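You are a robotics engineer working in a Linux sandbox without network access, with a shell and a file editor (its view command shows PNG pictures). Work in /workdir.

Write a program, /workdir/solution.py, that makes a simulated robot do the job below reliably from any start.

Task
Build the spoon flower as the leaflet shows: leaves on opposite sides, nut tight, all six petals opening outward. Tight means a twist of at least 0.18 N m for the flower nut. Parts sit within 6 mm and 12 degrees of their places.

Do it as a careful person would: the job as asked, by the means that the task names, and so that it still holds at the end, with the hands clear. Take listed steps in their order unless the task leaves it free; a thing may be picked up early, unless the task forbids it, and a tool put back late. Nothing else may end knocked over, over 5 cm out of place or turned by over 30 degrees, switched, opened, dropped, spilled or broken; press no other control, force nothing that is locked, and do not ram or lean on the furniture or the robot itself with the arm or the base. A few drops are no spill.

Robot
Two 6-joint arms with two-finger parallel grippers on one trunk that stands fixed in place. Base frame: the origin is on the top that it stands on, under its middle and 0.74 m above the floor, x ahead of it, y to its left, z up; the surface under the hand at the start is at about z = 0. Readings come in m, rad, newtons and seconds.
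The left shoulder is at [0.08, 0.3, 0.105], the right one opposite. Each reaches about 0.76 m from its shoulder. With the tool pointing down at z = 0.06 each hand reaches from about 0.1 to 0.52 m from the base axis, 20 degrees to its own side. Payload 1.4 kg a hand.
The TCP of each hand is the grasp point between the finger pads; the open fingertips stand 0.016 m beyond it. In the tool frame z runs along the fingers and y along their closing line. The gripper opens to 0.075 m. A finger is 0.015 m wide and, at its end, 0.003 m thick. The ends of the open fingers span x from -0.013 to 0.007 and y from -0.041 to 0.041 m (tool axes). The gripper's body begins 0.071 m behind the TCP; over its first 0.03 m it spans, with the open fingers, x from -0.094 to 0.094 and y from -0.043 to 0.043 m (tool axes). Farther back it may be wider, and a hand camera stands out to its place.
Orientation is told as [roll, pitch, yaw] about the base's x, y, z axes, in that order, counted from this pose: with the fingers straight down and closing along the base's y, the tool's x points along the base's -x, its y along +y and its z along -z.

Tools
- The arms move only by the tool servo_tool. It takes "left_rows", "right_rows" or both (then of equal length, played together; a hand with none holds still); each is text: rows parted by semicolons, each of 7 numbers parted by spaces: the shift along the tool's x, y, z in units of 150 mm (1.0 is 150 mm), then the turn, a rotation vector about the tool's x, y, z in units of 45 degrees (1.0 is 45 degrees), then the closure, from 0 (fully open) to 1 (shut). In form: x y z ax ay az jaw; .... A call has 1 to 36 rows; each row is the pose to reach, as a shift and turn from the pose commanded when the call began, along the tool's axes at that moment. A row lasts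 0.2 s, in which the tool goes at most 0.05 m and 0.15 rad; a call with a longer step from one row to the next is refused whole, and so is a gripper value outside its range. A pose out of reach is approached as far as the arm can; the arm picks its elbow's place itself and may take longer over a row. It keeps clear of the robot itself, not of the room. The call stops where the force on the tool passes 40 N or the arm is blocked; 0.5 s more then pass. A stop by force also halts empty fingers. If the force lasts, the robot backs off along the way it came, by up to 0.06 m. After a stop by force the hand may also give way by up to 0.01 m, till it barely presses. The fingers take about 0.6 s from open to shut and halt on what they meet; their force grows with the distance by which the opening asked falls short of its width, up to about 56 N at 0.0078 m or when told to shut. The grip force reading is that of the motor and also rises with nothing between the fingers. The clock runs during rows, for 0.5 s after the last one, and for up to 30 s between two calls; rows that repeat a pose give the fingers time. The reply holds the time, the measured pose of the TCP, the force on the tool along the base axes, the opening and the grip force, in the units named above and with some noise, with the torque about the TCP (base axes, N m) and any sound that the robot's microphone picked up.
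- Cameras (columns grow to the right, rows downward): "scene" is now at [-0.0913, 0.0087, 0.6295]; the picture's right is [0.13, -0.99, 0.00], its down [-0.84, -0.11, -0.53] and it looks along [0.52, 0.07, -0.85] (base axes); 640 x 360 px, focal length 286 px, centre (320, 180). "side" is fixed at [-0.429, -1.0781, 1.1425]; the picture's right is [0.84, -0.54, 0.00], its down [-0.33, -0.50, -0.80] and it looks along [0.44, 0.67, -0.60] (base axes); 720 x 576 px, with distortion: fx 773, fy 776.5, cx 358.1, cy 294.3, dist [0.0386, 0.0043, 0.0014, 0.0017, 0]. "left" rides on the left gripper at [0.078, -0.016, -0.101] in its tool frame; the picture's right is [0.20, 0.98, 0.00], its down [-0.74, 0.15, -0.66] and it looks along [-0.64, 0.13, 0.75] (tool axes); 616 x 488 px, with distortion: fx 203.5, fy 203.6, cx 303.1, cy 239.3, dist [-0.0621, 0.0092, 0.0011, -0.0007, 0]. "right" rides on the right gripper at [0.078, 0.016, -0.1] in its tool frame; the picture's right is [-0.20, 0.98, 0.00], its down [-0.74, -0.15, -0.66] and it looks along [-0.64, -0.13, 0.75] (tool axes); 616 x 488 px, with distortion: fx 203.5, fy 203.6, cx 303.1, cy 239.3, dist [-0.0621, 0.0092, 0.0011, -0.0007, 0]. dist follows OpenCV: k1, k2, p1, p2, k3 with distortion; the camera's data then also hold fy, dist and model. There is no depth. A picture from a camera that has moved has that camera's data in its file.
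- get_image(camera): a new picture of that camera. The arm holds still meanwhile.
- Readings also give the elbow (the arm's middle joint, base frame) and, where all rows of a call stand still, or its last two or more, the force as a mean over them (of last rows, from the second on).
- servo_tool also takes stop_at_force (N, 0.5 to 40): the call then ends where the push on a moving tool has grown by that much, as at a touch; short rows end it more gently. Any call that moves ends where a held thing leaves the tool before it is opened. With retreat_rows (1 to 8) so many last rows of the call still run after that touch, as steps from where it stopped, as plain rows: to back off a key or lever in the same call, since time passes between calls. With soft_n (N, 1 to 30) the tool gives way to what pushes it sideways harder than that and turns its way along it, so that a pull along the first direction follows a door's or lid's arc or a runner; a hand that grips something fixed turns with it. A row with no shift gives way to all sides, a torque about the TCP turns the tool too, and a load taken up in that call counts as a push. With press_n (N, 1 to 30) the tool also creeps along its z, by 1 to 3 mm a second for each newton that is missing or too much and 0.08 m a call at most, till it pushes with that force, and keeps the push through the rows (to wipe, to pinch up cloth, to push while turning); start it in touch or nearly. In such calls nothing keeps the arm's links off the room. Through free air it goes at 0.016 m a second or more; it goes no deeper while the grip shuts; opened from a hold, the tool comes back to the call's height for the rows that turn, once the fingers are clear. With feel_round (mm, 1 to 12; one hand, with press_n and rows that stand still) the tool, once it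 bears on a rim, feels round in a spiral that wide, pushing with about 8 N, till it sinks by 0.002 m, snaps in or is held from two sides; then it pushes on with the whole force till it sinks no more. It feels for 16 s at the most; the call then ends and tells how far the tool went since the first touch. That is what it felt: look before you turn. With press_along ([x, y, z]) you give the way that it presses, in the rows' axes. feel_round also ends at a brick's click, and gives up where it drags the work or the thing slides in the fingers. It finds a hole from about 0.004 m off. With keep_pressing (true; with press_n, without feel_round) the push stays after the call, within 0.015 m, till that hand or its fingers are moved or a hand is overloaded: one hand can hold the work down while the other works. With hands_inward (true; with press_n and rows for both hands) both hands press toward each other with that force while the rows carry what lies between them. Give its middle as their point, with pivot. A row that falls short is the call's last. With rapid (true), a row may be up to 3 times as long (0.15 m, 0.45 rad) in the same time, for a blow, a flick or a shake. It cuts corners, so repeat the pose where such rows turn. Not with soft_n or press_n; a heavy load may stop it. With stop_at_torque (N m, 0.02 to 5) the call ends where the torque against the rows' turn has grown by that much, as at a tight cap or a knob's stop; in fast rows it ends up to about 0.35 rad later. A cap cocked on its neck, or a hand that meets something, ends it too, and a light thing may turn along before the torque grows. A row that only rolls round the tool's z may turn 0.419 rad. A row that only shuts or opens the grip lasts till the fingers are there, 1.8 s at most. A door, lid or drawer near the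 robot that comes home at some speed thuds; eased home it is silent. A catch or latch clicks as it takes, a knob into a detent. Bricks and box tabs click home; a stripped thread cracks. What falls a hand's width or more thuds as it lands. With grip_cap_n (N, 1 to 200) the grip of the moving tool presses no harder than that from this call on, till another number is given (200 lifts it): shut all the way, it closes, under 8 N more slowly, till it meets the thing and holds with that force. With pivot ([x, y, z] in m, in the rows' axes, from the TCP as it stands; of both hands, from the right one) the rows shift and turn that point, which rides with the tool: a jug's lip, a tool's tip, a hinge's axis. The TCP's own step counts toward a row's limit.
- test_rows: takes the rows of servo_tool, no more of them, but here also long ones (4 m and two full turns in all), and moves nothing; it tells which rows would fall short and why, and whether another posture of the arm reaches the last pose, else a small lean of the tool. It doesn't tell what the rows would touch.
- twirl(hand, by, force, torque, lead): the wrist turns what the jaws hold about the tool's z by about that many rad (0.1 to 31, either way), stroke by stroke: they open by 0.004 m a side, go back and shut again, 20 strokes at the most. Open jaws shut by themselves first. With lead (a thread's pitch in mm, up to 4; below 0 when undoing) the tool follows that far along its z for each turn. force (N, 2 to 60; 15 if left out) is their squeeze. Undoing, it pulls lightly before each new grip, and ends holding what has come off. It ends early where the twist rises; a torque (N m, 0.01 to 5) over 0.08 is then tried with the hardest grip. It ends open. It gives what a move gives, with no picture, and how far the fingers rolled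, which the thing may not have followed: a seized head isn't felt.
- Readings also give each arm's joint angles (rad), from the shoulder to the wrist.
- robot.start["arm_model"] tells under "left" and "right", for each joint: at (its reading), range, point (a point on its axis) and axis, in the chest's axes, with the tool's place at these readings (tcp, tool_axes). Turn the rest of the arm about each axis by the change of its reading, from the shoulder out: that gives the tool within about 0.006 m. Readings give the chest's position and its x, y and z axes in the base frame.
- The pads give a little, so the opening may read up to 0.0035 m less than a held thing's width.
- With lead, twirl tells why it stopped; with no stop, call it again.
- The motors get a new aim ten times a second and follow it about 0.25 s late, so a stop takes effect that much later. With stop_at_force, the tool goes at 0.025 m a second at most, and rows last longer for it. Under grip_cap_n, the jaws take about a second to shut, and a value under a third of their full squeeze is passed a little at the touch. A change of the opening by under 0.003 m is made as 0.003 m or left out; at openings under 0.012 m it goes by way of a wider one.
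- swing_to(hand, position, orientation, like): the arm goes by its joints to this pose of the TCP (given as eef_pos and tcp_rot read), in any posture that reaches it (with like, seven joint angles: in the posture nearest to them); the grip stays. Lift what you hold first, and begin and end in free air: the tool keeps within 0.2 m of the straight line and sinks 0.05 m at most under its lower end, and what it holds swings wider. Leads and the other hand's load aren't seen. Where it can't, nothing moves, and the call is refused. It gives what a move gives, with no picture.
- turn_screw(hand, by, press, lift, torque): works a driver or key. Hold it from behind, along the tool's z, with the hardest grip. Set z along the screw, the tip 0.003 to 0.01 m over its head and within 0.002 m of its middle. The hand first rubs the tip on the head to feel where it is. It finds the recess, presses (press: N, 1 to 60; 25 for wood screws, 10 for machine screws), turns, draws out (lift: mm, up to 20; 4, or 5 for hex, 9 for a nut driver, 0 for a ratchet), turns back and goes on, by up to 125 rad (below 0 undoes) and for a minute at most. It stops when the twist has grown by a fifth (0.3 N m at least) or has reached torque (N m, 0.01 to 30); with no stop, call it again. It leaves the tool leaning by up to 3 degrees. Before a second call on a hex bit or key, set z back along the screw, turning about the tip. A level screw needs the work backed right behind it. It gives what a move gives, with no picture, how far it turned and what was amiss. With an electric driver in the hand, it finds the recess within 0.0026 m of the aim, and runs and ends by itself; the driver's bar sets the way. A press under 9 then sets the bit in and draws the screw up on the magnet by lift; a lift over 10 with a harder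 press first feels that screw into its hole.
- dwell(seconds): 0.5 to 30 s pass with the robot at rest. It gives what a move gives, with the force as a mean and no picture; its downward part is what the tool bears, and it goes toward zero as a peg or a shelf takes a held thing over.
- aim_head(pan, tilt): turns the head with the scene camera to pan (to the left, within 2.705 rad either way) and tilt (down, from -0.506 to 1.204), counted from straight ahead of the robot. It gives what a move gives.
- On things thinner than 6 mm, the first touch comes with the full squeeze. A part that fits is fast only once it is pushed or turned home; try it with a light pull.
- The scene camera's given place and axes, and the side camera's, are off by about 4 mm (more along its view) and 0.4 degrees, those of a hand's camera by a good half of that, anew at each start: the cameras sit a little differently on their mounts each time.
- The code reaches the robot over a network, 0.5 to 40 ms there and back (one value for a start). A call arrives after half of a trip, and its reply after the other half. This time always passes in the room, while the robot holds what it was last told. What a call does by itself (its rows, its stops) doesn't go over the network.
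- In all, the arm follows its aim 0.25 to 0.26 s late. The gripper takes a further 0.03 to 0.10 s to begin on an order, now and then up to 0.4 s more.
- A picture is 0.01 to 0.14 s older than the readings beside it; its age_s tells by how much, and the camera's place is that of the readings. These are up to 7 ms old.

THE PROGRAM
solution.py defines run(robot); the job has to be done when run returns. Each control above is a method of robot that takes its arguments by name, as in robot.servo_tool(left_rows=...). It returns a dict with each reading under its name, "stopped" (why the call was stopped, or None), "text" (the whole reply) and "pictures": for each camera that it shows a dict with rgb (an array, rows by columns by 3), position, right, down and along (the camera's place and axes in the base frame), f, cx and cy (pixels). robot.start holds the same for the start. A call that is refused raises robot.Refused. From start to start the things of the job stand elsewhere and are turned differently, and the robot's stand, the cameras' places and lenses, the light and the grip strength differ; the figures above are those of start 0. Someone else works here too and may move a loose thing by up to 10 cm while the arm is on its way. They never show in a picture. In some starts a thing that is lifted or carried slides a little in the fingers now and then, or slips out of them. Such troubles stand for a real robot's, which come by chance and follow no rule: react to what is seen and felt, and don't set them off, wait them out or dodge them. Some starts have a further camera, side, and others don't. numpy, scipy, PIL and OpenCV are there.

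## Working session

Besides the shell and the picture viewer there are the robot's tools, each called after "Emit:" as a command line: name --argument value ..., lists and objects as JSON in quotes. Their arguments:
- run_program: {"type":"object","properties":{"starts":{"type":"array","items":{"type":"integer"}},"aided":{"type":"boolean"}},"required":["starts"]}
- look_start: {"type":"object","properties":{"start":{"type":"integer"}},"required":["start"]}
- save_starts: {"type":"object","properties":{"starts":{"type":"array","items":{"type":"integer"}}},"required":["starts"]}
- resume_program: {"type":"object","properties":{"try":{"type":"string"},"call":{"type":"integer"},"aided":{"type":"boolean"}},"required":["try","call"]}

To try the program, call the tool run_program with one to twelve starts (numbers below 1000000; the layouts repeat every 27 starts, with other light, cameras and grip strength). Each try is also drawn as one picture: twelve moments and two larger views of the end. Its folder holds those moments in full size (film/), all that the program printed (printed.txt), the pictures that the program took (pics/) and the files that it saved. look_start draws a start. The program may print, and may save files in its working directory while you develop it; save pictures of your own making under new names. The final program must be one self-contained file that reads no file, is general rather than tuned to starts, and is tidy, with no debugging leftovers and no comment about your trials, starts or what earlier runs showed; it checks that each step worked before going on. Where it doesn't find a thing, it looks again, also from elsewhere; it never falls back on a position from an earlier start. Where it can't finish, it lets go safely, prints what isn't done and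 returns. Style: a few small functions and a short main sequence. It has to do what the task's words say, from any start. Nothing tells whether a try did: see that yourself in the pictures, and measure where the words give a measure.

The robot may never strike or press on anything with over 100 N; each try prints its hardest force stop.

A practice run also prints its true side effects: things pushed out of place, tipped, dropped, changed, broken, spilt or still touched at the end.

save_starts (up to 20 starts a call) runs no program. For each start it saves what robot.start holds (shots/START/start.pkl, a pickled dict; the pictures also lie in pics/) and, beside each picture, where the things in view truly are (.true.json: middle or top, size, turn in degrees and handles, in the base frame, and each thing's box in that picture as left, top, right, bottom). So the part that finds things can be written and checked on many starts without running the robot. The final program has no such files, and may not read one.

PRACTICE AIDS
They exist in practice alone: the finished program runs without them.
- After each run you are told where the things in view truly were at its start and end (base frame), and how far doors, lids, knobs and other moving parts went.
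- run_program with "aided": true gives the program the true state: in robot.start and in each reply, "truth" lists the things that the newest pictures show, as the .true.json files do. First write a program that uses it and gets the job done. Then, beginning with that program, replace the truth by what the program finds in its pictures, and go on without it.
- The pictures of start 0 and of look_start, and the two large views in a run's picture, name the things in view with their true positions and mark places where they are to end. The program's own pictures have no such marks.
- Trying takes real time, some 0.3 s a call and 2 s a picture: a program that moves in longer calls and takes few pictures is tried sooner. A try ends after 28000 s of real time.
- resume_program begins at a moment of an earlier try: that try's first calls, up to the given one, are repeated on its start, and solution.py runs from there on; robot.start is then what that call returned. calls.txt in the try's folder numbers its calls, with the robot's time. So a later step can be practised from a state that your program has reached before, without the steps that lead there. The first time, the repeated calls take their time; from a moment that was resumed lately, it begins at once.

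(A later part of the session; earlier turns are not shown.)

```bash
cd /workdir; cat src/d_fit.py src/e_arm.py src/f_room.py
```

```text
# ---------------------------------------------------------------- fitting shapes to the edges in pictures

def tones(view):
    """Lightness and two colour channels, all independent of the exposure."""
    if not hasattr(view, "tones"):
        log = np.log(cv2.GaussianBlur(view.rgb.astype(np.float32), (0, 0), 0.7) + 12)
        r, g, b = cv2.split(log)
        colour = cv2.GaussianBlur(np.dstack([2 * (r - g), r + g - 2 * b]), (0, 0), 0.6)
        view.tones = np.dstack([(r + 2 * g + b) / 4, colour])
    return view.tones


def sample(image, pixels):
    flat = pixels.reshape(-1, 2).astype(np.float32)
    flat = np.pad(flat, ((0, -len(flat) % 512 or 512 * (not len(flat))), (0, 0))).reshape(-1, 512, 2)
    values = cv2.remap(image, flat, None, cv2.INTER_LINEAR, borderMode=cv2.BORDER_REPLICATE)
    return values.reshape(flat.size // 2, -1)[:pixels.size // 2].reshape(pixels.shape[:-1] + image.shape[2:])


def outline(shape, T, view, screens=()):
    """Points (in the shape's frame) of the edges that the view shows, and their outward normals in the picture."""
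    eye = apply(inv(T), view.eye)[0]
    point, along, left, right = np.swapaxes(shape.edges, 0, 1)
    a, b = ((eye - point) * left).sum(1) > 0, ((eye - point) * right).sum(1) > 0
    keep = (a != b) | (a & b & ((left * right).sum(1) < 0.7))
    point, along = point[keep], along[keep] * np.where(a[keep], -1, 1)[:, None]
    keep = view.inside(view.project(apply(T, point)))
    for solid in shape.solids:
        keep &= ~solid.hides(eye, point, -0.1 * MM)
    for solids, S in list(screens) + ([(hand_solids(view.gap), view.hand)] if view.arm else []):
        for solid in solids:
            keep &= ~solid.hides(apply(inv(S), view.eye)[0], apply(inv(S) @ T, point), 0.8 * MM)
    point, along = point[keep], along[keep]
    step = view.project(apply(T, point + along * MM)) - view.project(apply(T, point))
    return point, unit(step)[:, ::-1] * [1, -1]


def slopes(view, pixels, normals, reach):
    """Offsets along the normals, and how sharply the tone changes there."""
    offsets = np.arange(-reach - 1, reach + 1.01, 0.5)
    strip = sample(tones(view), pixels[:, None] + offsets[:, None] * normals[:, None])
    return offsets[1:-1], norm(strip[:, 2:] - strip[:, :-2], axis=-1)


def nearest_edges(view, pixels, normals, reach):
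    """How far along its normal each pixel is from an edge, and how clear that edge is (0 to 1)."""
    offsets, slope = slopes(view, pixels, normals, reach)
    peak = (slope[:, 1:-1] >= slope[:, :-2]) & (slope[:, 1:-1] >= slope[:, 2:])
    merit = peak * np.sqrt(slope[:, 1:-1]) * np.exp(-0.7 * (offsets[1:-1] / reach) ** 2)
    i, k = np.arange(len(pixels)), merit.argmax(1) + 1
    before, at, after = slope[i, k - 1], slope[i, k], slope[i, k + 1]
    between = np.clip(0.5 * (before - after) / (before - 2 * at + after - 1e-9), -0.5, 0.5)
    return offsets[k] + 0.5 * between, peak[i, k - 1] * at ** 2 / (at ** 2 + 0.04 ** 2)


def shifted_edges(view, pixels, normals, reach):
    """The same for the one shift of all the pixels that lays them best on edges."""
    offsets, slope = slopes(view, pixels, normals, reach)
    shifts = np.mgrid[-reach:reach + 1, -reach:reach + 1].reshape(2, -1)
    miss = normals @ shifts[:, norm(shifts, axis=0) <= reach]
    met = np.take_along_axis(slope / (slope + 0.06), np.round(2 * (miss - offsets[0])).astype(int), 1)
    best = (met - 0.1 * (miss / reach) ** 2).sum(0).argmax()
    return miss[:, best], met[:, best]


def colour_edges(view, pixels, outward, reach, colour):
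    """The same for the edges at which that colour ends."""
    width = 5 if reach > 15 else 3
    offsets = np.arange(-reach - width, reach + width + 1)
    strip = sample(view.colours, (pixels[:, None] + offsets[:, None] * outward[:, None]).round()) == list(COLOURS).index(colour)
    drop = ndimage.correlate1d(strip / width, [1] * width + [0] + [-1] * width)[:, width:-width]
    best = (drop - 0.2 * (offsets[width:-width] / reach) ** 2).argmax(1)
    return offsets[width + best], (drop[np.arange(len(best)), best] > 0.7) * view.shows(pixels) * 0.3


def evidence(shape, T, view, reach, screens=(), colour=None):
    """Normal equations for the twist that takes the shape's edges to those in the picture, and how well each is met."""
    points, normals = outline(shape, T, view, screens)
    points = apply(T, points)
    pixels = view.project(points)
    if reach > 5 and colour and hasattr(view, "colours"):
        miss, clear = colour_edges(view, pixels, normals, reach, colour)
    else:
        miss, clear = (shifted_edges if reach > 5 else nearest_edges)(view, pixels, normals, reach)
    pull = ((view.project(points + 1e-5 * np.eye(3)[:, None]) - pixels) * normals).sum(-1).T / 1e-5
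    J = np.c_[pull, np.cross(points, pull)]
    density = min(1, view.f[0] * 2 * MM / norm(T[:3, 3] - view.eye))
    trust = density * clear / (1 + (miss / (0.35 * reach)) ** 2) ** 2 / (0.4 * reach) ** 2
    return J.T @ (J * trust[:, None]), J.T @ (trust * miss), clear * np.exp(-0.5 * (miss / 0.6) ** 2)


def fit(shape, T, views, spread, reaches=(4, 3, 2, 2, 1.5, 1.5), screens=(), loose=0.7 * MM, colour=None, frame=None):
    """Refines a pose. The spread tells how far it may move along and about the frame's axes, or else its own.
    Each camera may be off by loose across its ray, and by more along it, since a thing's size tells little of
    its distance. Returns the pose and how well each of its edge points is met."""
    start, offsets, middle = T, np.zeros((len(views), 3)), apply(T, shape.edges[:, 0].mean(0))[0]
    axes = adjoint(np.eye(4) if frame is None else inv(T) @ frame) * spread
    doubts = [loose ** 2 * np.eye(3) + np.outer(ray, ray) * 0.05 ** 2 for ray in [middle - view.eye for view in views]]
    weight = inv(block_diag(axes @ axes.T, *doubts))
    for reach in reaches:
        H, g, found = weight.copy(), -weight @ np.r_[untwist(inv(start) @ T), offsets.ravel()], [np.zeros(1)]
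        for k, view in enumerate(views):
            seen = shift(*offsets[k]) @ T
            A, b, met = evidence(shape, seen, view, reach, screens, colour)
            M = np.c_[adjoint(seen), np.kron(np.eye(len(views))[k], np.eye(6, 3))]
            H, g, found = H + M.T @ A @ M, g + M.T @ b, found + [met]
        change = np.linalg.solve(H, g)
        T, offsets = T @ twist(change[:6]), offsets + change[6:].reshape(-1, 3)
    return T, np.concatenate(found)


def best_fit(shape, starts, views, spread, *more, **options):
    """The best of the fits from several poses."""
    return max((fit(shape, T, views, spread, *more, **options) for T in starts), key=lambda each: (each[1] - 0.25).sum())


def calibrate(arms, views, things, reaches):
    """Adjusts the arms' errors and the things' poses together till all pictures agree."""
    starts = [thing.T for thing in things]
    blocks = [error_weight(arm.side) for arm in arms] + [np.diag(JOINT_NOISE ** -2)] * len(views)
    blocks += [np.diag(thing.spread ** -2) for thing in things]
    weight, cuts = block_diag(*blocks), np.cumsum([len(block) for block in blocks])[:-1]
    column = dict(zip([*arms, *views, *things], np.split(np.arange(len(weight)), cuts)))
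    for reach in reaches:
        state = np.concatenate([arm.errors - ERROR_MEAN for arm in arms] + [view.noise for view in views]
                               + [untwist(inv(start) @ thing.T) for start, thing in zip(starts, things)])
        H, g = weight.copy(), -weight @ state
        for view in views:
            motion = view.motion()
            for thing in things:
                if norm(thing.middle - view.eye) < 0.55:
                    A, b, _ = evidence(thing.shape, thing.T, view, reach, colour=KINDS[thing.kind][0])
                    M, k = np.c_[-motion, adjoint(thing.T)], np.r_[column[view.arm], column[view], column[thing]]
                    H[np.ix_(k, k)] += M.T @ A @ M
                    g[k] += M.T @ b
        change = np.linalg.solve(H, g)
        for arm in arms:
            arm.errors = arm.errors + change[column[arm]]
        for view in views:
            view.noise = view.noise + change[column[view]]
            view.place()
        for thing in things:
            thing.T = thing.T @ twist(change[column[thing]])
# ---------------------------------------------------------------- arms

WIGGLE = np.array([0.4, 0.42, -0.7, 0.8, 0.8, 0.8]) * DEG   # twice this, to and fro, just frees the joints from friction


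class Arm:
    """An arm, with the model that turns its readings into true poses."""

    def __init__(self, robot, side):
        self.robot, self.side = robot, side
        self.errors, self.play = ERROR_MEAN.copy(), np.zeros(6)
        self.q, self.jaw, self.bias = None, 0.0, np.zeros(6)
        self.read(robot.start)
        self.resume()

    def read(self, reply):
        T = shift(*reply[self.side + "_eef_pos"])
        T[:3, :3] = Rotation.from_euler("xyz", reply[self.side + "_tcp_rot"]).as_matrix()
        q = backward(self.side, T @ DOWN)
        if self.q is not None:
            self.play = np.clip(self.play + np.where(abs(q - self.q) > 0.1 * DEG, q - self.q, 0) / (0.25 * DEG), -1, 1)
        self.q, self.gap, self.reply = q, reply[self.side + "_finger_gap"], reply

    def resume(self):
        """Makes the present pose the commanded one."""
        self.command = forward(self.side, self.q)
        angles = Rotation.from_matrix((self.command @ DOWN)[:3, :3]).as_euler("xyz")
        self.read(self.robot.swing_to(hand=self.side, position=self.command[:3, 3].tolist(), orientation=angles.tolist()))

    @property
    def base(self):
        return shift(*SHOULDER[self.side]) @ twist(self.errors[13:19]) @ shift(*-SHOULDER[self.side])

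    def mount(self):
        return MOUNT[self.side] @ twist(self.errors[-6:])

    def offsets(self, q):
        return self.errors[:6] - self.errors[6:12] * self.play + self.errors[12] * sag(self.side, q)

    def true(self, q):
        return self.base @ forward(self.side, q + self.offsets(q))

    @property
    def pose(self):
        return self.true(self.q)

    def joints(self, T):
        """The readings at which the hand has that true pose."""
        q = backward(self.side, inv(self.base) @ T)
        return q - self.offsets(q - self.errors[:6])

    def send(self, path, **options):
        """Commands one set of joint angles a row."""
        for at in range(0, len(path), 36):
            poses = forward(self.side, np.array(path[at:at + 36]))
            rows = [np.r_[untwist(T) / np.repeat([0.15, np.pi / 4], 3), self.jaw] for T in inv(self.command) @ poses]
            text = "; ".join(" ".join(f"{x:.7f}" for x in row) for row in rows)
            self.read(self.robot.servo_tool(**{self.side + "_rows": text}, **options))
            self.command = poses[-1]
            if self.reply["stopped"] or any("out of reach" in key for key in self.reply):
                reason = self.reply["stopped"] or "out of reach"
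                self.resume()
                raise Failed(f"the {self.side} arm stopped: {reason}")

    def steps(self, path, stride=1.0):
        """The way through these joint angles, cut into rows."""
        rows, last = [], backward(self.side, self.command)
        for q in path:
            T = forward(self.side, np.linspace(last, q, 12))
            moves = np.array([untwist(step) for step in inv(T[:-1]) @ T[1:]])
            size = 11 * max(norm(moves[:, :3], axis=1).max() / 0.04, norm(moves[:, 3:], axis=1).max() / 0.125)
            rows += list(np.linspace(last, q, max(1, int(np.ceil(size / stride))) + 1)[1:])
            last = q
        return rows

    def travel(self, path, stride=1.0):
        self.send(self.steps(path, stride) + [path[-1]] * 2)

    def wiggle(self, path, strength=2.3, fade=4):
        """Follows the path with a slight tremble, which frees the joints from friction and then dies away."""
        sizes = np.r_[np.full(len(path), strength), np.linspace(strength, 1.4, fade + 1)[1:], 0]
        path = np.array(list(path) + [path[-1]] * (fade + 1))
        size = WIGGLE + [0, abs(sag(self.side, path[-1])[1]), 0, 0, 0, 0]     # a loaded shoulder has more friction
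        self.send(path - self.bias + np.outer(sizes * (-1) ** np.arange(len(sizes)), size), rapid=True)

    def settle(self, T, within=0.6 * MM, tries=3):
        """Brings the hand, in free air, exactly to a pose nearby."""
        for _ in range(tries):
            q = self.joints(T)
            self.wiggle(self.steps([q], 0.3), 3.1, 10)
            self.bias = np.clip(self.bias + 0.4 * (self.q - q), -0.7 * DEG, 0.7 * DEG)
            if norm((self.pose - T)[:3, 3]) < within:
                break

    def glide(self, start, end, step=2 * MM, strength=2.3):
        """Moves the hand slowly along a straight line."""
        move = untwist(inv(start) @ end)
        n = max(2, int(np.ceil(max(norm(move[:3]) / step, norm(move[3:]) / (15 * step)))))
        self.wiggle(self.joints(np.array([start @ twist(move * (i + 1) / n) for i in range(n)])), strength)

    def grip(self, gap, force=200):
        """Opens the fingers to that gap, or for 0 shuts them with that force."""
        self.jaw = float(np.clip(1 - gap / 0.075, 0, 1))
        self.send([backward(self.side, self.command)] * (2 if gap else 6), grip_cap_n=force)
# ---------------------------------------------------------------- keeping clear of things

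def chain(p, q, radius, n):
    """Balls (x, y, z, radius) along a line, from millimetres."""
    return np.c_[np.linspace(p, q, n), np.full(n, radius)] * MM


def finger_balls():
    balls = []
    for z in (14.5, 10, 4, -3, -12, -24, -40, -58):
        radius, back = 1.5 + (16 - z) * 0.116, -8.5 - (16 - z) * 0.89
        balls.append(chain((6.5 - radius, radius, z), (back + radius, radius, z), radius, 5))
    return np.vstack(balls)


FINGER_BALLS = finger_balls()
HAND_BALLS = np.vstack([chain((-16, y, -90), (-86, y, -90), 25, 4) for y in (-25, 0, 25)]
                       + [chain((-44, 0, -125), (-44, 0, -170), 35, 2), chain((0, 0, -130), (70, 0, -130), 14, 4)])
LENS_BALL = np.array([[92, 20, -120, 24]]) * MM
LINK_BALLS = {1: chain((0, 0, 60), (0, 0, 264), 42, 5), 2: np.r_[chain((0, -18, 0), (0, 18, 0), 45, 2),
              chain((-60, 0, 50), (-60, 0, 245), 38, 5)],
              3: np.r_[chain((0, 0, 37), (0, 0, 74), 45, 2), chain((-40, 0, 74), (-70, 0, 74), 31, 2)]}
GUARD = chain((-20, -40, -90), (-20, 40, -90), 45, 2)   # the hand as the robot's own guard against collisions sees it
TRUNK = np.vstack([chain((0, 0, 10), (0, 0, 50), 50, 2), chain((0, 0, 80), (-120, 0, 450), 30, 10)]
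                  + [chain(s / MM - [0, 0, 85], s / MM, 73, 3) for s in SHOULDER.values()])


def carry(T, balls):
    centres = apply(T, balls[:, :3])
    return np.concatenate([centres, np.broadcast_to(balls[:, 3:], centres.shape[:-1] + (1,))], -1)


def hand_balls(side, gap):
    finger = FINGER_BALLS + [0, gap / 2, 0, 0]
    return np.vstack([finger, finger * [1, -1, 1, 1], HAND_BALLS, LENS_BALL * [1, 1 if side == "right" else -1, 1, 1]])


def body(arm, q, gap):
    """Balls that cover the hand, and others that cover the arm."""
    hand = arm.true(q)
    F = frames(arm.side, backward(arm.side, hand))
    links = np.concatenate([carry(F[j], balls) for j, balls in LINK_BALLS.items()], -2)
    return carry(hand, hand_balls(arm.side, gap)), links


def apart(balls, others):
    """The least distance between two sets of balls."""
    centres = norm(balls[..., :, None, :3] - others[..., None, :, :3], axis=-1)
    return (centres - balls[..., :, None, 3] - others[..., None, :, 3]).min((-1, -2))


class Space:
    """The free space of one arm, as things stand."""

    def __init__(self, arm, other, points, limits):
        self.arm, self.tree, self.limits = arm, cKDTree(points, balanced_tree=False, compact_nodes=False), limits
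        self.other = np.array([[0, 0, -9, 0]])
        if other:
            hand, links = body(other, other.q, other.gap)
            self.other = np.vstack([hand[:2 * len(FINGER_BALLS):7], hand[2 * len(FINGER_BALLS):], links])

    def free(self, balls):
        """How far the balls are from the things and from the bench."""
        distance = self.tree.query(balls[..., :3], distance_upper_bound=0.09)[0]
        return (np.minimum(distance, balls[..., 2]) - balls[..., 3]).min(-1)

    def clearance(self, q, gap, load=None):
        """The room left at these joint angles; all but the fingers need 8 mm more."""
        hand, links = body(self.arm, q, gap)
        fingers, bulk = np.split(hand, [2 * len(FINGER_BALLS)], -2)
        outer = np.concatenate([fingers[..., ::7, :], bulk], -2)
        whole = np.concatenate([outer, links], -2)
        inside = np.minimum(whole[..., :3] - self.limits[0], self.limits[1] - whole[..., :3]).min(-1) - whole[..., 3]
        guard = np.concatenate([outer, carry(self.arm.true(q), GUARD)], -2)
        room = [self.free(bulk), self.free(links), apart(guard, TRUNK), apart(guard, links[..., :5, :]),
                apart(links[..., 5:, :], TRUNK), apart(whole, self.other) - 2 * MM, inside.min(-1)]
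        room = np.minimum(np.min(room, 0) - 8 * MM, self.free(fingers))
        if load is not None:
            load = carry(self.arm.true(q), load)
            room = np.min([room, self.free(load), apart(load[..., ::5, :], np.r_[TRUNK, self.other])], 0)
        return np.where(slack(q) > 0, room, -1)

    def advance(self, a, b, gap, load, ends, margin):
        """How far the straight way between joint angles stays clear by the margin, or near its ends by what they have."""
        q = np.linspace(a, b, 2 + int(abs(b - a).max() / 0.04))
        tips = forward(self.arm.side, q)[:, :3, 3]
        need = np.min([np.minimum(room - MM + 12 * margin * norm(tips - tip, axis=1), margin) for tip, room in ends], 0)
        for at in range(0, len(q), 12):
            tight = np.flatnonzero(self.clearance(q[at:at + 12], gap, load) < need[at:at + 12])
            if len(tight):
                return q[max(0, at + tight[0] - 2)]
        return b

    def route(self, start, goal, gap, load=None):
        """Joint angles that lead to the goal: two trees of free ways grow, mostly upward, till they meet."""
        side, pair = self.arm.side, np.array([start, goal])
        ends = list(zip(forward(side, pair)[:, :3, 3], self.clearance(pair, gap, load)))
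        for margin in (15 * MM, 8 * MM, 2 * MM) if ends[1][1] > -8 * MM else ():
            advance = functools.partial(self.advance, gap=gap, load=load, ends=ends, margin=margin)
            trees, new = [[[start]], [[goal]]], [start]
            for attempt in range(200):
                grown, facing = trees[attempt % 2], trees[1 - attempt % 2]
                if attempt:
                    way = grown[RNG.integers(len(grown)) * RNG.integers(2)]
                    raised = shift(*RNG.normal(0, 0.02 + attempt * 5e-4, 2), RNG.uniform(0.02, 0.2)) @ forward(side, way[-1])
                    aim = np.clip(backward(side, raised) + RNG.normal(0, attempt * 3e-3, 6), LOW + 0.1, HIGH - 0.1)
                    new = way + [advance(way[-1], aim)]
                    if norm(new[-1] - way[-1]) < 0.05:
                        continue
                    grown.append(new)
                rest = min(facing, key=lambda way: norm(way[-1] - new[-1]))
                end = advance(rest[-1], new[-1])
                if end is new[-1]:
                    way = (new + rest[::-1])[::1 - 2 * (attempt % 2)]
                    for i in range(len(way)):
                        far = next((k for k in range(len(way) - 1, i + 1, -1) if advance(way[i], way[k]) is way[k]), i + 1)
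                        del way[i + 1:far]
                    return way[1:]
                if norm(end - rest[-1]) > 0.05:
                    facing.append(rest + [end])
        raise Blocked(f"no free way for the {side} arm")
```

```bash
cd /workdir; cat src/g_world.py src/h_grasp.py src/i_find.py
```

```text
# ---------------------------------------------------------------- what is known of the bench

FOLDED = np.array([0, -20, 75, 80, 0, 0]) * DEG
FIXTURES = "stand", "stem board", "petal board"
# The steps of the leaflet: the part, its height on the stand in mm and its turn in degrees.
STEPS = [("sleeve", 20, 0), ("leaf", 56, 0), ("sleeve", 68, 0), ("leaf", 104, 180), ("sleeve", 116, 0), ("holder", 152, 0),
         ("disc", 170, 0), ("nut", 185, 0)] + [("petal", 155.5, yaw) for yaw in (0, 120, 240, 60, 180, 300)]
LEAF, HOLDER, NUT = 1, 5, 7


class Part:
    def __init__(self, kind, T, score=1.0):
        self.kind, self.shape, self.T, self.score = kind, SHAPES[kind], T, score
        self.arm, self.hold, self.width = None, None, None
        self.spread = np.array([0.03, 0.03, 1e-4, 1e-4, 1e-4, 0.2] if kind in FIXTURES else [5 * MM] * 3 + [0.1] * 3)

    @property
    def middle(self):
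        return apply(self.T, self.shape.middle)[0]

    def load(self):
        """Balls that cover the part, in the frame of the hand that holds it."""
        points = apply(self.hold, thin(self.shape.skin, 5 * MM))
        return np.c_[points, np.full(len(points), MM)]


class World:
    def __init__(self, robot):
        self.robot, self.left, self.right = robot, Arm(robot, "left"), Arm(robot, "right")
        self.arms, self.parts, self.end = (self.left, self.right), [], None
        self.built, self.tight = {}, False                      # for each step done, its part's pose on the stand
        self.stand = Part("stand", turn("z", -np.pi / 2))       # its x is the way that the first leaf points
        self.clutter, self.limits = np.array([[0, 0, -1.0]]), np.array([[-0.35, -0.8, -1], [0.9, 0.9, 2]])

    def other(self, arm):
        return self.right if arm is self.left else self.left

    def look(self, arm=None):
        """A picture by the arm's camera, or else by the head's."""
        camera, balls = arm.side if arm else "scene", [np.minimum(TRUNK, [9, 9, 9, 45 * MM])]
        for each in self.arms:
            hand, links = body(each, each.q, each.gap)
            balls += [links + [0, 0, 0, 10 * MM]] + ([] if each is arm else [hand + [0, 0, 0, 3 * MM]])
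        return View(self.robot.get_image(camera=camera)["pictures"][camera], arm, np.vstack(balls))

    def loose(self, kind):
        return [part for part in self.parts if part.kind == kind]

    def to_do(self):
        return [step for step in range(len(STEPS)) if step not in self.built]

    def seat(self, step):
        """Where the part of a step belongs."""
        kind, height, yaw = STEPS[step]
        if kind == "petal":
            holder = self.built.get(HOLDER, np.eye(4))
            return self.stand.T @ turn("z", heading(holder[:3, 0]) + yaw * DEG) @ shift(20.5 * MM, 0, height * MM)
        return self.stand.T @ turn("z", yaw * DEG) @ shift(z=height * MM)

    def record(self, step, T):
        """Notes that the part of a step sits on the stand in that pose, or for None that it does not."""
        self.built.pop(step, None)
        if T is not None:
            self.built[step] = inv(self.stand.T) @ T
        pieces = [(SHAPES["stand"], np.eye(4))] + [(SHAPES[STEPS[k][0]], pose) for k, pose in self.built.items()]
        self.stand.shape = Shape([apply(pose, solid.points) / MM for shape, pose in pieces for solid in shape.solids],
                                 [apply(pose, rim * MM) / MM for shape, pose in pieces for rim in shape.rims])

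    def held(self, arm):
        return next((part for part in self.parts if part.arm is arm), None)

    def space(self, arm, without=(), alone=False, later=False):
        """The arm's free space. Alone, the other arm is taken to be out of the way; later, the flower to be finished."""
        for part in self.parts:
            if part.arm:
                part.T = part.arm.pose @ part.hold
        things = [part for part in self.parts if part.arm is not arm and part not in without]
        things += [Part(STEPS[step][0], self.seat(step)) for step in self.to_do() if later]
        points = np.vstack([self.clutter] + [apply(part.T, part.shape.skin) for part in things])
        return Space(arm, None if alone else self.other(arm), points, self.limits)

    def follow(self, arm, goal):
        """Takes the arm to these joint angles along a free way."""
        part = self.held(arm)
        for q in self.space(arm).route(arm.q, goal, arm.gap, part and part.load()):
            arm.travel([q])

    def make_room(self, arm, poses):
        """Sends the other arm off if it is in the way of these hand poses."""
        q, part = arm.joints(poses), self.held(arm)
        with_it, alone = (self.space(arm, alone=alone).clearance(q, arm.gap, part and part.load()) for alone in (False, True))
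        if (with_it < np.minimum(alone, 10 * MM)).any():
            self.park(self.other(arm))

    def move(self, arm, T):
        """Takes the hand to a pose, if need be after sending the other arm off."""
        self.make_room(arm, T)
        try:
            self.follow(arm, arm.joints(T))
        except Blocked:
            self.park(self.other(arm))
            self.follow(arm, arm.joints(T))

    def park(self, arm):
        """Folds the arm up, turned away from the other one."""
        folded = FOLDED + np.outer([25, 10, 0, -10], [DEG if arm is self.left else -DEG, 0, 0, 0, 0, 0])
        self.follow(arm, folded[np.minimum(self.space(arm).clearance(folded, arm.gap), 0.02).argmax()])
# ---------------------------------------------------------------- choosing a grasp

PAD = shift(2 * MM, 0, 11.5 * MM)      # the spot on the finger pads that meets a part
SPARE, LIFT = 12 * MM, 35 * MM         # how much wider than a part the fingers open, and from how far they come
AROUND, OVER = range(0, 360, 12), range(-180, 180, 6)
FACES = BOWLS["petal"] @ shift(12 * MM, 0, -3 * MM) @ turn("x", np.pi / 2)
# How a part is held to be mounted: its width there, the spots, and the hand's headings, tilts and best tilt.
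MAIN_GRASPS = [("sleeve", 16, [shift(z=25 * MM)], AROUND, range(0, 91, 9), 54),
               ("leaf", 18, [shift(z=6 * MM), shift(z=8.5 * MM)], (-150, -30, 30, 150), range(-20, 66, 5), 55),
               ("holder", 47.2, [shift(z=12.5 * MM)], range(30, 360, 60), range(-10, 46, 5), 25),
               ("disc", 30, [shift(z=7.7 * MM)], AROUND, range(0, 41, 5), 20),
               ("nut", 25, [shift(z=19 * MM)], AROUND, range(20, 41, 5), 30),
               ("petal", 36, [shift(21.3 * MM, 0, 50.1 * MM)], (0, 180), range(-180, 180, 4), 58),
               ("petal", 7, [FACES], (0, 180), OVER, 50)]
# How it is held so that the other hand can take it over.
OTHER_GRASPS = [("sleeve", 16, [shift(z=7 * MM)], AROUND, range(90, 181, 9), 120),
                ("leaf", 6, [shift(22 * MM, 0, 9.5 * MM)], (0, 180), OVER, 150),
                ("holder", 52, [shift(z=2 * MM)], AROUND, range(135, 181, 9), 180),
                ("disc", 30, [shift(z=0.3 * MM)], AROUND, range(140, 181, 8), 180),
                ("nut", 15.6, [shift(z=5 * MM)], AROUND, range(72, 181, 9), 135),
                ("petal", 6, [shift(z=9 * MM), shift(z=19 * MM)], (0, 180), OVER, 100),
                ("petal", 39, [BOWLS["petal"] @ shift(-3 * MM)], (-25, 25, 155, 205), range(-60, 61, 6), 0)]


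class Grasps:
    """Poses of the hand in a part's frame, the merit of each, and how wide the part is there."""

    def __init__(self, poses, merit, width):
        self.poses, self.merit, self.width = poses, merit, width

    def rated(self, room, least=-2 * MM):
        """Those that have at least that much room, which adds to their merit; the best come first."""
        merit = self.merit + np.minimum(room, 4 * MM) + 3 * np.minimum(room - MM, 0)
        order = np.argsort(-merit)
        order = order[room[order] >= least]
        return Grasps(self.poses[order], merit[order], self.width)

    def some(self, count):
        """The best and a few others."""
        keep = np.unique(np.geomspace(1, len(self.merit), count).astype(int)) - 1 if len(self.merit) > count else slice(None)
        return Grasps(self.poses[keep], self.merit[keep], self.width)

    @property
    def best(self):
        return self.merit.max(initial=-np.inf)


def family(kind, width, spots, yaws, tilts, best):
    poses = np.array([spot @ pointing(yaw * DEG, tilt * DEG) @ inv(PAD) for spot in spots for yaw in yaws for tilt in tilts])
    balls = carry(poses, hand_balls("left", (width + 4) * MM))
    poses = poses[(cKDTree(SHAPES[kind].skin).query(balls[..., :3])[0] - balls[..., 3]).min(1) > MM]
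    return Grasps(poses, -abs(np.arccos(-poses[:, 2, 2].clip(-1, 1)) / DEG - best) * 0.05 * MM, width * MM)


@functools.cache
def grasps(kind, main=True):
    return [family(*row) for row in (MAIN_GRASPS if main else OTHER_GRASPS) if row[0] == kind]


def room_along(space, stations):
    """The least clearance over stations, each a stack of hand poses and a gap. Near the joints' limits it counts less."""
    q = [space.arm.joints(poses) for poses, _ in stations]
    ease = np.min([slack(each) for each in q], 0)
    room = np.where(ease > 3 * DEG, (ease / DEG - 2) * 0.4 * MM, -1)
    for each, (_, gap) in zip(q, stations):
        good = room > -2 * MM
        if good.any():
            room[good] = np.minimum(room[good], space.clearance(each[good], gap))
    return room


def to_pick(space, T, choice, least=-2 * MM):
    """The grasps with which the hand can come down on a part that lies in that pose."""
    poses, width = T @ choice.poses, choice.width
    stations = [(shift(z=lift) @ poses, width + SPARE) for lift in (0, LIFT / 3, LIFT)] + [(poses, width)]
    return choice.rated(room_along(space, stations), least)


def resting(kind, pitch):
    """The pose of a part that rests in that pitch on the bench, at the origin."""
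    lean = turn("y", pitch * DEG)
    skin = apply(lean, SHAPES[kind].skin)
    return shift(*-skin[:, :2].mean(0), -skin[:, 2].min()) @ lean


def pitch_of(part):
    return max(KINDS[part.kind][1], key=lambda pitch: turn("y", pitch * DEG)[2, :3] @ part.T[2, :3])


def from_above(kind, pitch, choice):
    """The grasps that keep the hand off the bench, wherever a part may lie in that pitch."""
    balls = carry(resting(kind, pitch) @ choice.poses, hand_balls("left", choice.width + SPARE))
    fingers, bulk = np.split(balls[..., 2] - balls[..., 3], [2 * len(FINGER_BALLS)], 1)
    return choice.rated(np.minimum(fingers.min(1), bulk.min(1) - 8 * MM), 1.5 * MM)


def free_places(space, kind, pitches):
    """Random poses in which a part could rest on the bare bench."""
    for _ in range(1500):
        place = shift(*RNG.uniform([0.1, -0.3], [0.5, 0.45])) @ turn("z", RNG.uniform(0, 2 * np.pi))
        place = place @ resting(kind, RNG.choice(pitches))
        points = apply(place, SHAPES[kind].skin[::10])
        if space.tree.query(points)[0].min() > 22 * MM and (points < space.limits[1] - 0.1).all():
            yield place


def ways_to_move(world, part, later=False):
    """Each arm with the grasps in which it can pick the part up."""
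    spaces = [world.space(arm, [part], alone=True, later=later) for arm in world.arms]
    return [(space.arm, to_pick(space, part.T, choice).some(30))
            for space in spaces for choice in grasps(part.kind) + grasps(part.kind, False)]


def ease(world, part, later=False):
    return max(choice.best for _, choice in ways_to_move(world, part, later))


def better_place(world, part, taker, wanted):
    """An arm, its grasps and a place to put the part, from where the taker can pick it up as wanted."""
    spaces = {arm: world.space(arm, [part], alone=True, later=True) for arm in world.arms}
    ways, found = ways_to_move(world, part), []
    for count, place in enumerate(free_places(spaces[taker], part.kind, [pitch_of(part)])):
        after = to_pick(spaces[taker], place, wanted.some(30), MM).best
        for arm, choice in ways:
            if choice.best > -1 and (after > -1 or count % 10 == 0):
                there = to_pick(spaces[arm], place, choice)
                merit = there.best + max(after, -0.05) - norm(place[:2, 3] - [0.25, 0]) / 100
                found += [(merit, arm, there, place)] * len(there.poses[:1])
        if count > 60 and sum(merit > -0.02 for merit, *_ in found) > 8:
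            break
    if not found:
        raise Failed(f"no way to move a {part.kind}")
    return max(found, key=first)[1:]
# ---------------------------------------------------------------- finding things in pictures

# Colours, as two channels less those of the bench.
COLOURS = {"bench": (0, 0), "wood": (0.34, 0.75), "green": (-0.65, 0.15), "orange": (0.8, 0.95), "yellow": (0.35, 1.5),
           "steel": (-0.07, -0.22), "slate": (-0.15, -0.48)}
# Each kind of thing: its colour and the pitches in which it can lie.
KINDS = {"stand": ("slate", [0]), "stem board": ("wood", [0]), "petal board": ("wood", [0]),
         "holder": ("steel", [0, 180]), "petal": ("steel", [58, -130]), "leaf": ("green", [20, -160]),
         "sleeve": ("green", [0, 90]), "disc": ("orange", [0]), "nut": ("yellow", [0, 93, 180])}
# Turns that leave a part's outline much the same.
TWINS = {kind: [frame @ turn(axis, np.pi) @ inv(frame) for axis in "xyz"] for kind, frame in BOWLS.items()}
TWINS["holder"] = turn("z", np.array([15, 30, 45]) * DEG)
PITCH = 3 * MM


def grid(x, y, z, pitch):
    return np.stack(np.meshgrid(*[np.arange(a, b + pitch / 2, pitch) for a, b in (x, y, z)], indexing="ij"), -1)


def bench_tone(views, cells):
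    """The tone in which these pictures mostly show the cells."""
    tone = np.vstack([sample(tones(view), view.project(cells))[view.shows(view.project(cells))] for view in views])
    usual = np.median(tone, 0)
    for share in 0.6, 0.4, 0.3, 0.2, 0.2:
        usual = tone[np.argsort((abs(tone - usual) / [0.5, 0.1, 0.15]).max(1))[:int(len(tone) * share) + 1]].mean(0)
    return usual


def colours(tone):
    """The number of each pixel's colour."""
    label = norm(tone[:, :, None, 1:] - np.float32(list(COLOURS.values())), axis=-1).argmin(-1).astype(np.uint8)
    for ground, scale in (0, [0.3, 9, 9]), (1, [9, 9, 0.2]):    # steel mirrors the bench and the wood, but not quite
        odd = np.zeros(label.shape)
        for width in 9, 2, 1, 1:
            bare = np.float32((label == ground) & (odd < width))
            usual = cv2.blur(bare[..., None] * tone, (91, 91)) / (cv2.blur(bare, (91, 91))[..., None] + 1e-3)
            odd = norm((tone - usual) / np.float32(scale), axis=-1)
        label[(label == ground) & (odd > 1)] = list(COLOURS).index("steel")
    return label


def vote(view, cells, labels):
    """The label that the view sees at each cell, and how much its vote weighs."""
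    pixels = view.project(cells)
    return sample(labels, pixels.round()), view.shows(pixels) / np.maximum(norm(cells - view.eye, axis=-1), 0.25) ** 3


class Votes:
    """For each small cell above the bench, the share of the cameras that see it in each colour."""

    def __init__(self, views, end):
        self.cells = grid((-0.05, 0.7), (end - 0.9, end + 0.03), (0, 0.06), PITCH).astype(np.float32)
        self.share = np.zeros((len(COLOURS),) + self.cells.shape[:-1], np.float32)
        self.weight, self.views = np.full_like(self.share[0], 10), []
        cells = self.cells[30:180:3, 50:-10:3, 0]
        self.bench = {arm: bench_tone([view for view in views if view.arm is arm], cells) for arm in {v.arm for v in views}}
        for view in views:
            self.add(view)

    def add(self, view):
        self.views.append(view)
        view.colours = colours(tones(view) - self.bench[view.arm])
        for row, cells in enumerate(self.cells.reshape(len(self.cells), -1, 3)):
            seen, weight = (each.reshape(self.weight.shape[1:]) for each in vote(view, cells, view.colours))
            self.weight[row] += weight
            self.share[:, row] += (np.equal.outer(range(len(COLOURS)), seen) - self.share[:, row]) * (weight / self.weight[row])

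    def at(self, colour, points):
        index = np.moveaxis((points - self.cells[0, 0, 0]) / PITCH, -1, 0)
        return ndimage.map_coordinates(self.share[list(COLOURS).index(colour)], index, order=1, mode="nearest")

    def peaks(self, kind, count):
        """Places where the kind's colour stands out in a patch of about its size."""
        size = np.sort(np.ptp(SHAPES[kind].points, axis=0))[0 if kind == "stand" else 1] / PITCH / 3.5
        share = self.share[list(COLOURS).index(KINDS[kind][0])]
        patch = ndimage.gaussian_filter(share, (size, size, 1)) - ndimage.gaussian_filter(share, (2 * size, 2 * size, 1))
        top = patch.max(2)
        i, j = np.nonzero((top == ndimage.maximum_filter(top, int(2 * size) + 1)) & (top > 0.025))
        return self.cells[i, j, patch[i, j].argmax(1)][np.argsort(-top[i, j])[:count]].astype(float)

    def nearest(self, point):
        return sorted((v for v in self.views if v.shows(v.project(point))), key=lambda v: norm(v.eye - point))[:8]


@functools.cache
def probes(kind, pitch):
    """The pose of a thing that lies at the origin in that pitch, points just inside its outline and others just outside."""
    lying = np.eye(4) if kind in FIXTURES else resting(kind, pitch)
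    skin = apply(lying, SHAPES[kind].skin)
    skin = skin[skin[:, 2] < (0.021 if kind == "stand" else 1)]
    width, seen = np.ptp(skin[:, 1]), skin[RNG.integers(len(skin), size=9000)]
    step = unit(RNG.normal(size=seen.shape) * [1, 1, 0]) * RNG.uniform(6 * MM, 6 * MM + width / 5, (len(seen), 1))
    outside = cKDTree(skin[:, :2]).query((seen + step)[:, :2])[0] > 4 * MM
    return lying, seen[outside][:150], (seen + step)[outside][:150]


def guess(votes, kind, pitch, place, yaw):
    """The pose near that place and yaw that best suits the votes, and how well it does."""
    colour, (lying, inside, outside) = KINDS[kind][0], probes(kind, pitch)
    size = np.ptp(inside[:, :2], axis=0).max()
    tries = RNG.uniform(-1, 1, (300, 4)) * [size / 5, size / 5, 8 * MM, np.pi / 2] + [*place[:2], 5 * MM, yaw]
    for scale in 0.7, 0.4, 0.2, 0.1, 0:
        tries[:, 2] = tries[:, 2].clip(0, 11 * MM * (size < 0.1))
        T = shift(*tries[:, :3].T) @ turn("z", tries[:, 3])
        merit = (votes.at(colour, apply(T, inside)) - votes.at(colour, apply(T, outside))).mean(1)
        order = np.argsort(-merit)
        tries = tries[order[:20]].repeat(8, 0) + RNG.normal(0, scale, (160, 4)) * [size / 12, size / 12, 8 * MM, 0.4]
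    return T[order[0]] @ lying, merit[order[0]]


def examine(votes, kind, place, earlier=(), rounds=1):
    """The part of that kind that best suits the pictures of that place. Its score is the share of its edges that they show."""
    shape, (colour, pitches), views = SHAPES[kind], KINDS[kind], votes.nearest(place)

    def best_of(poses, reaches=(5, 4, 3, 2, 2, 1.5)):
        return best_fit(shape, poses, views, [8 * MM] * 3 + [10 * DEG] * 3, reaches, loose=1.2 * MM, colour=colour)

    guesses = [guess(votes, kind, pitch, place, yaw) for pitch in pitches for yaw in (0, np.pi)]
    guesses = [T for T, merit in guesses if merit > 0.15]
    if len(views) < 2 or not guesses:
        return Part(kind, shift(*place), 0)
    T, met = best_of(guesses, (10, 8, 6, 6, 4, 3, 2, 2, 1.5))
    for _ in range(rounds if met.mean() > 0.28 else 0):
        T, met = best_of([T, *earlier] + [T @ twin for twin in TWINS.get(kind, ())])
        jolts = RNG.normal(size=(3, 6)) * np.repeat([1.5 * MM, 5 * DEG], 3)
        T, met = best_of([T] + [T @ shift(*shape.middle) @ twist(jolt) @ shift(*-shape.middle) for jolt in jolts])
    return Part(kind, T, met.mean())


def clutter(views, things, end):
    """Points on all else that stands on the bench: columns as high as most cameras see something unknown."""
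    cells = grid((0.13, 0.73), (end - 0.9, end - 0.04), (0, 0.28), 2 * PITCH).astype(np.float32)
    known = np.vstack([apply(thing.T, thing.shape.skin) for thing in things])
    against, votes = np.zeros((2,) + cells.shape[:-1], np.float32)
    for view in views:
        printed = norm(np.gradient(tones(view)[..., 0]), axis=0) > 0.04
        unknown = cv2.morphologyEx(np.uint8(printed | (view.colours > 0)), cv2.MORPH_CLOSE, np.ones((13, 13)))
        covered = np.zeros_like(unknown)
        for thing in things:
            for solid in thing.shape.solids:
                pixels = view.project(apply(thing.T, solid.points))
                cv2.fillConvexPoly(covered, cv2.convexHull(pixels.astype(np.int32)), 1)
        seen, weight = vote(view, cells, unknown & ~cv2.dilate(covered, np.ones((7, 7))))
        against, votes = against + weight * (1 - seen), votes + weight
    filled = np.minimum.accumulate(against <= 0.3 * votes, -1)
    filled &= filled[..., 2:3] & (cKDTree(known[:, :2]).query(cells[..., :1, :2])[0] > 0.01)
    return cells[filled & ~ndimage.binary_erosion(filled)].astype(float)
```

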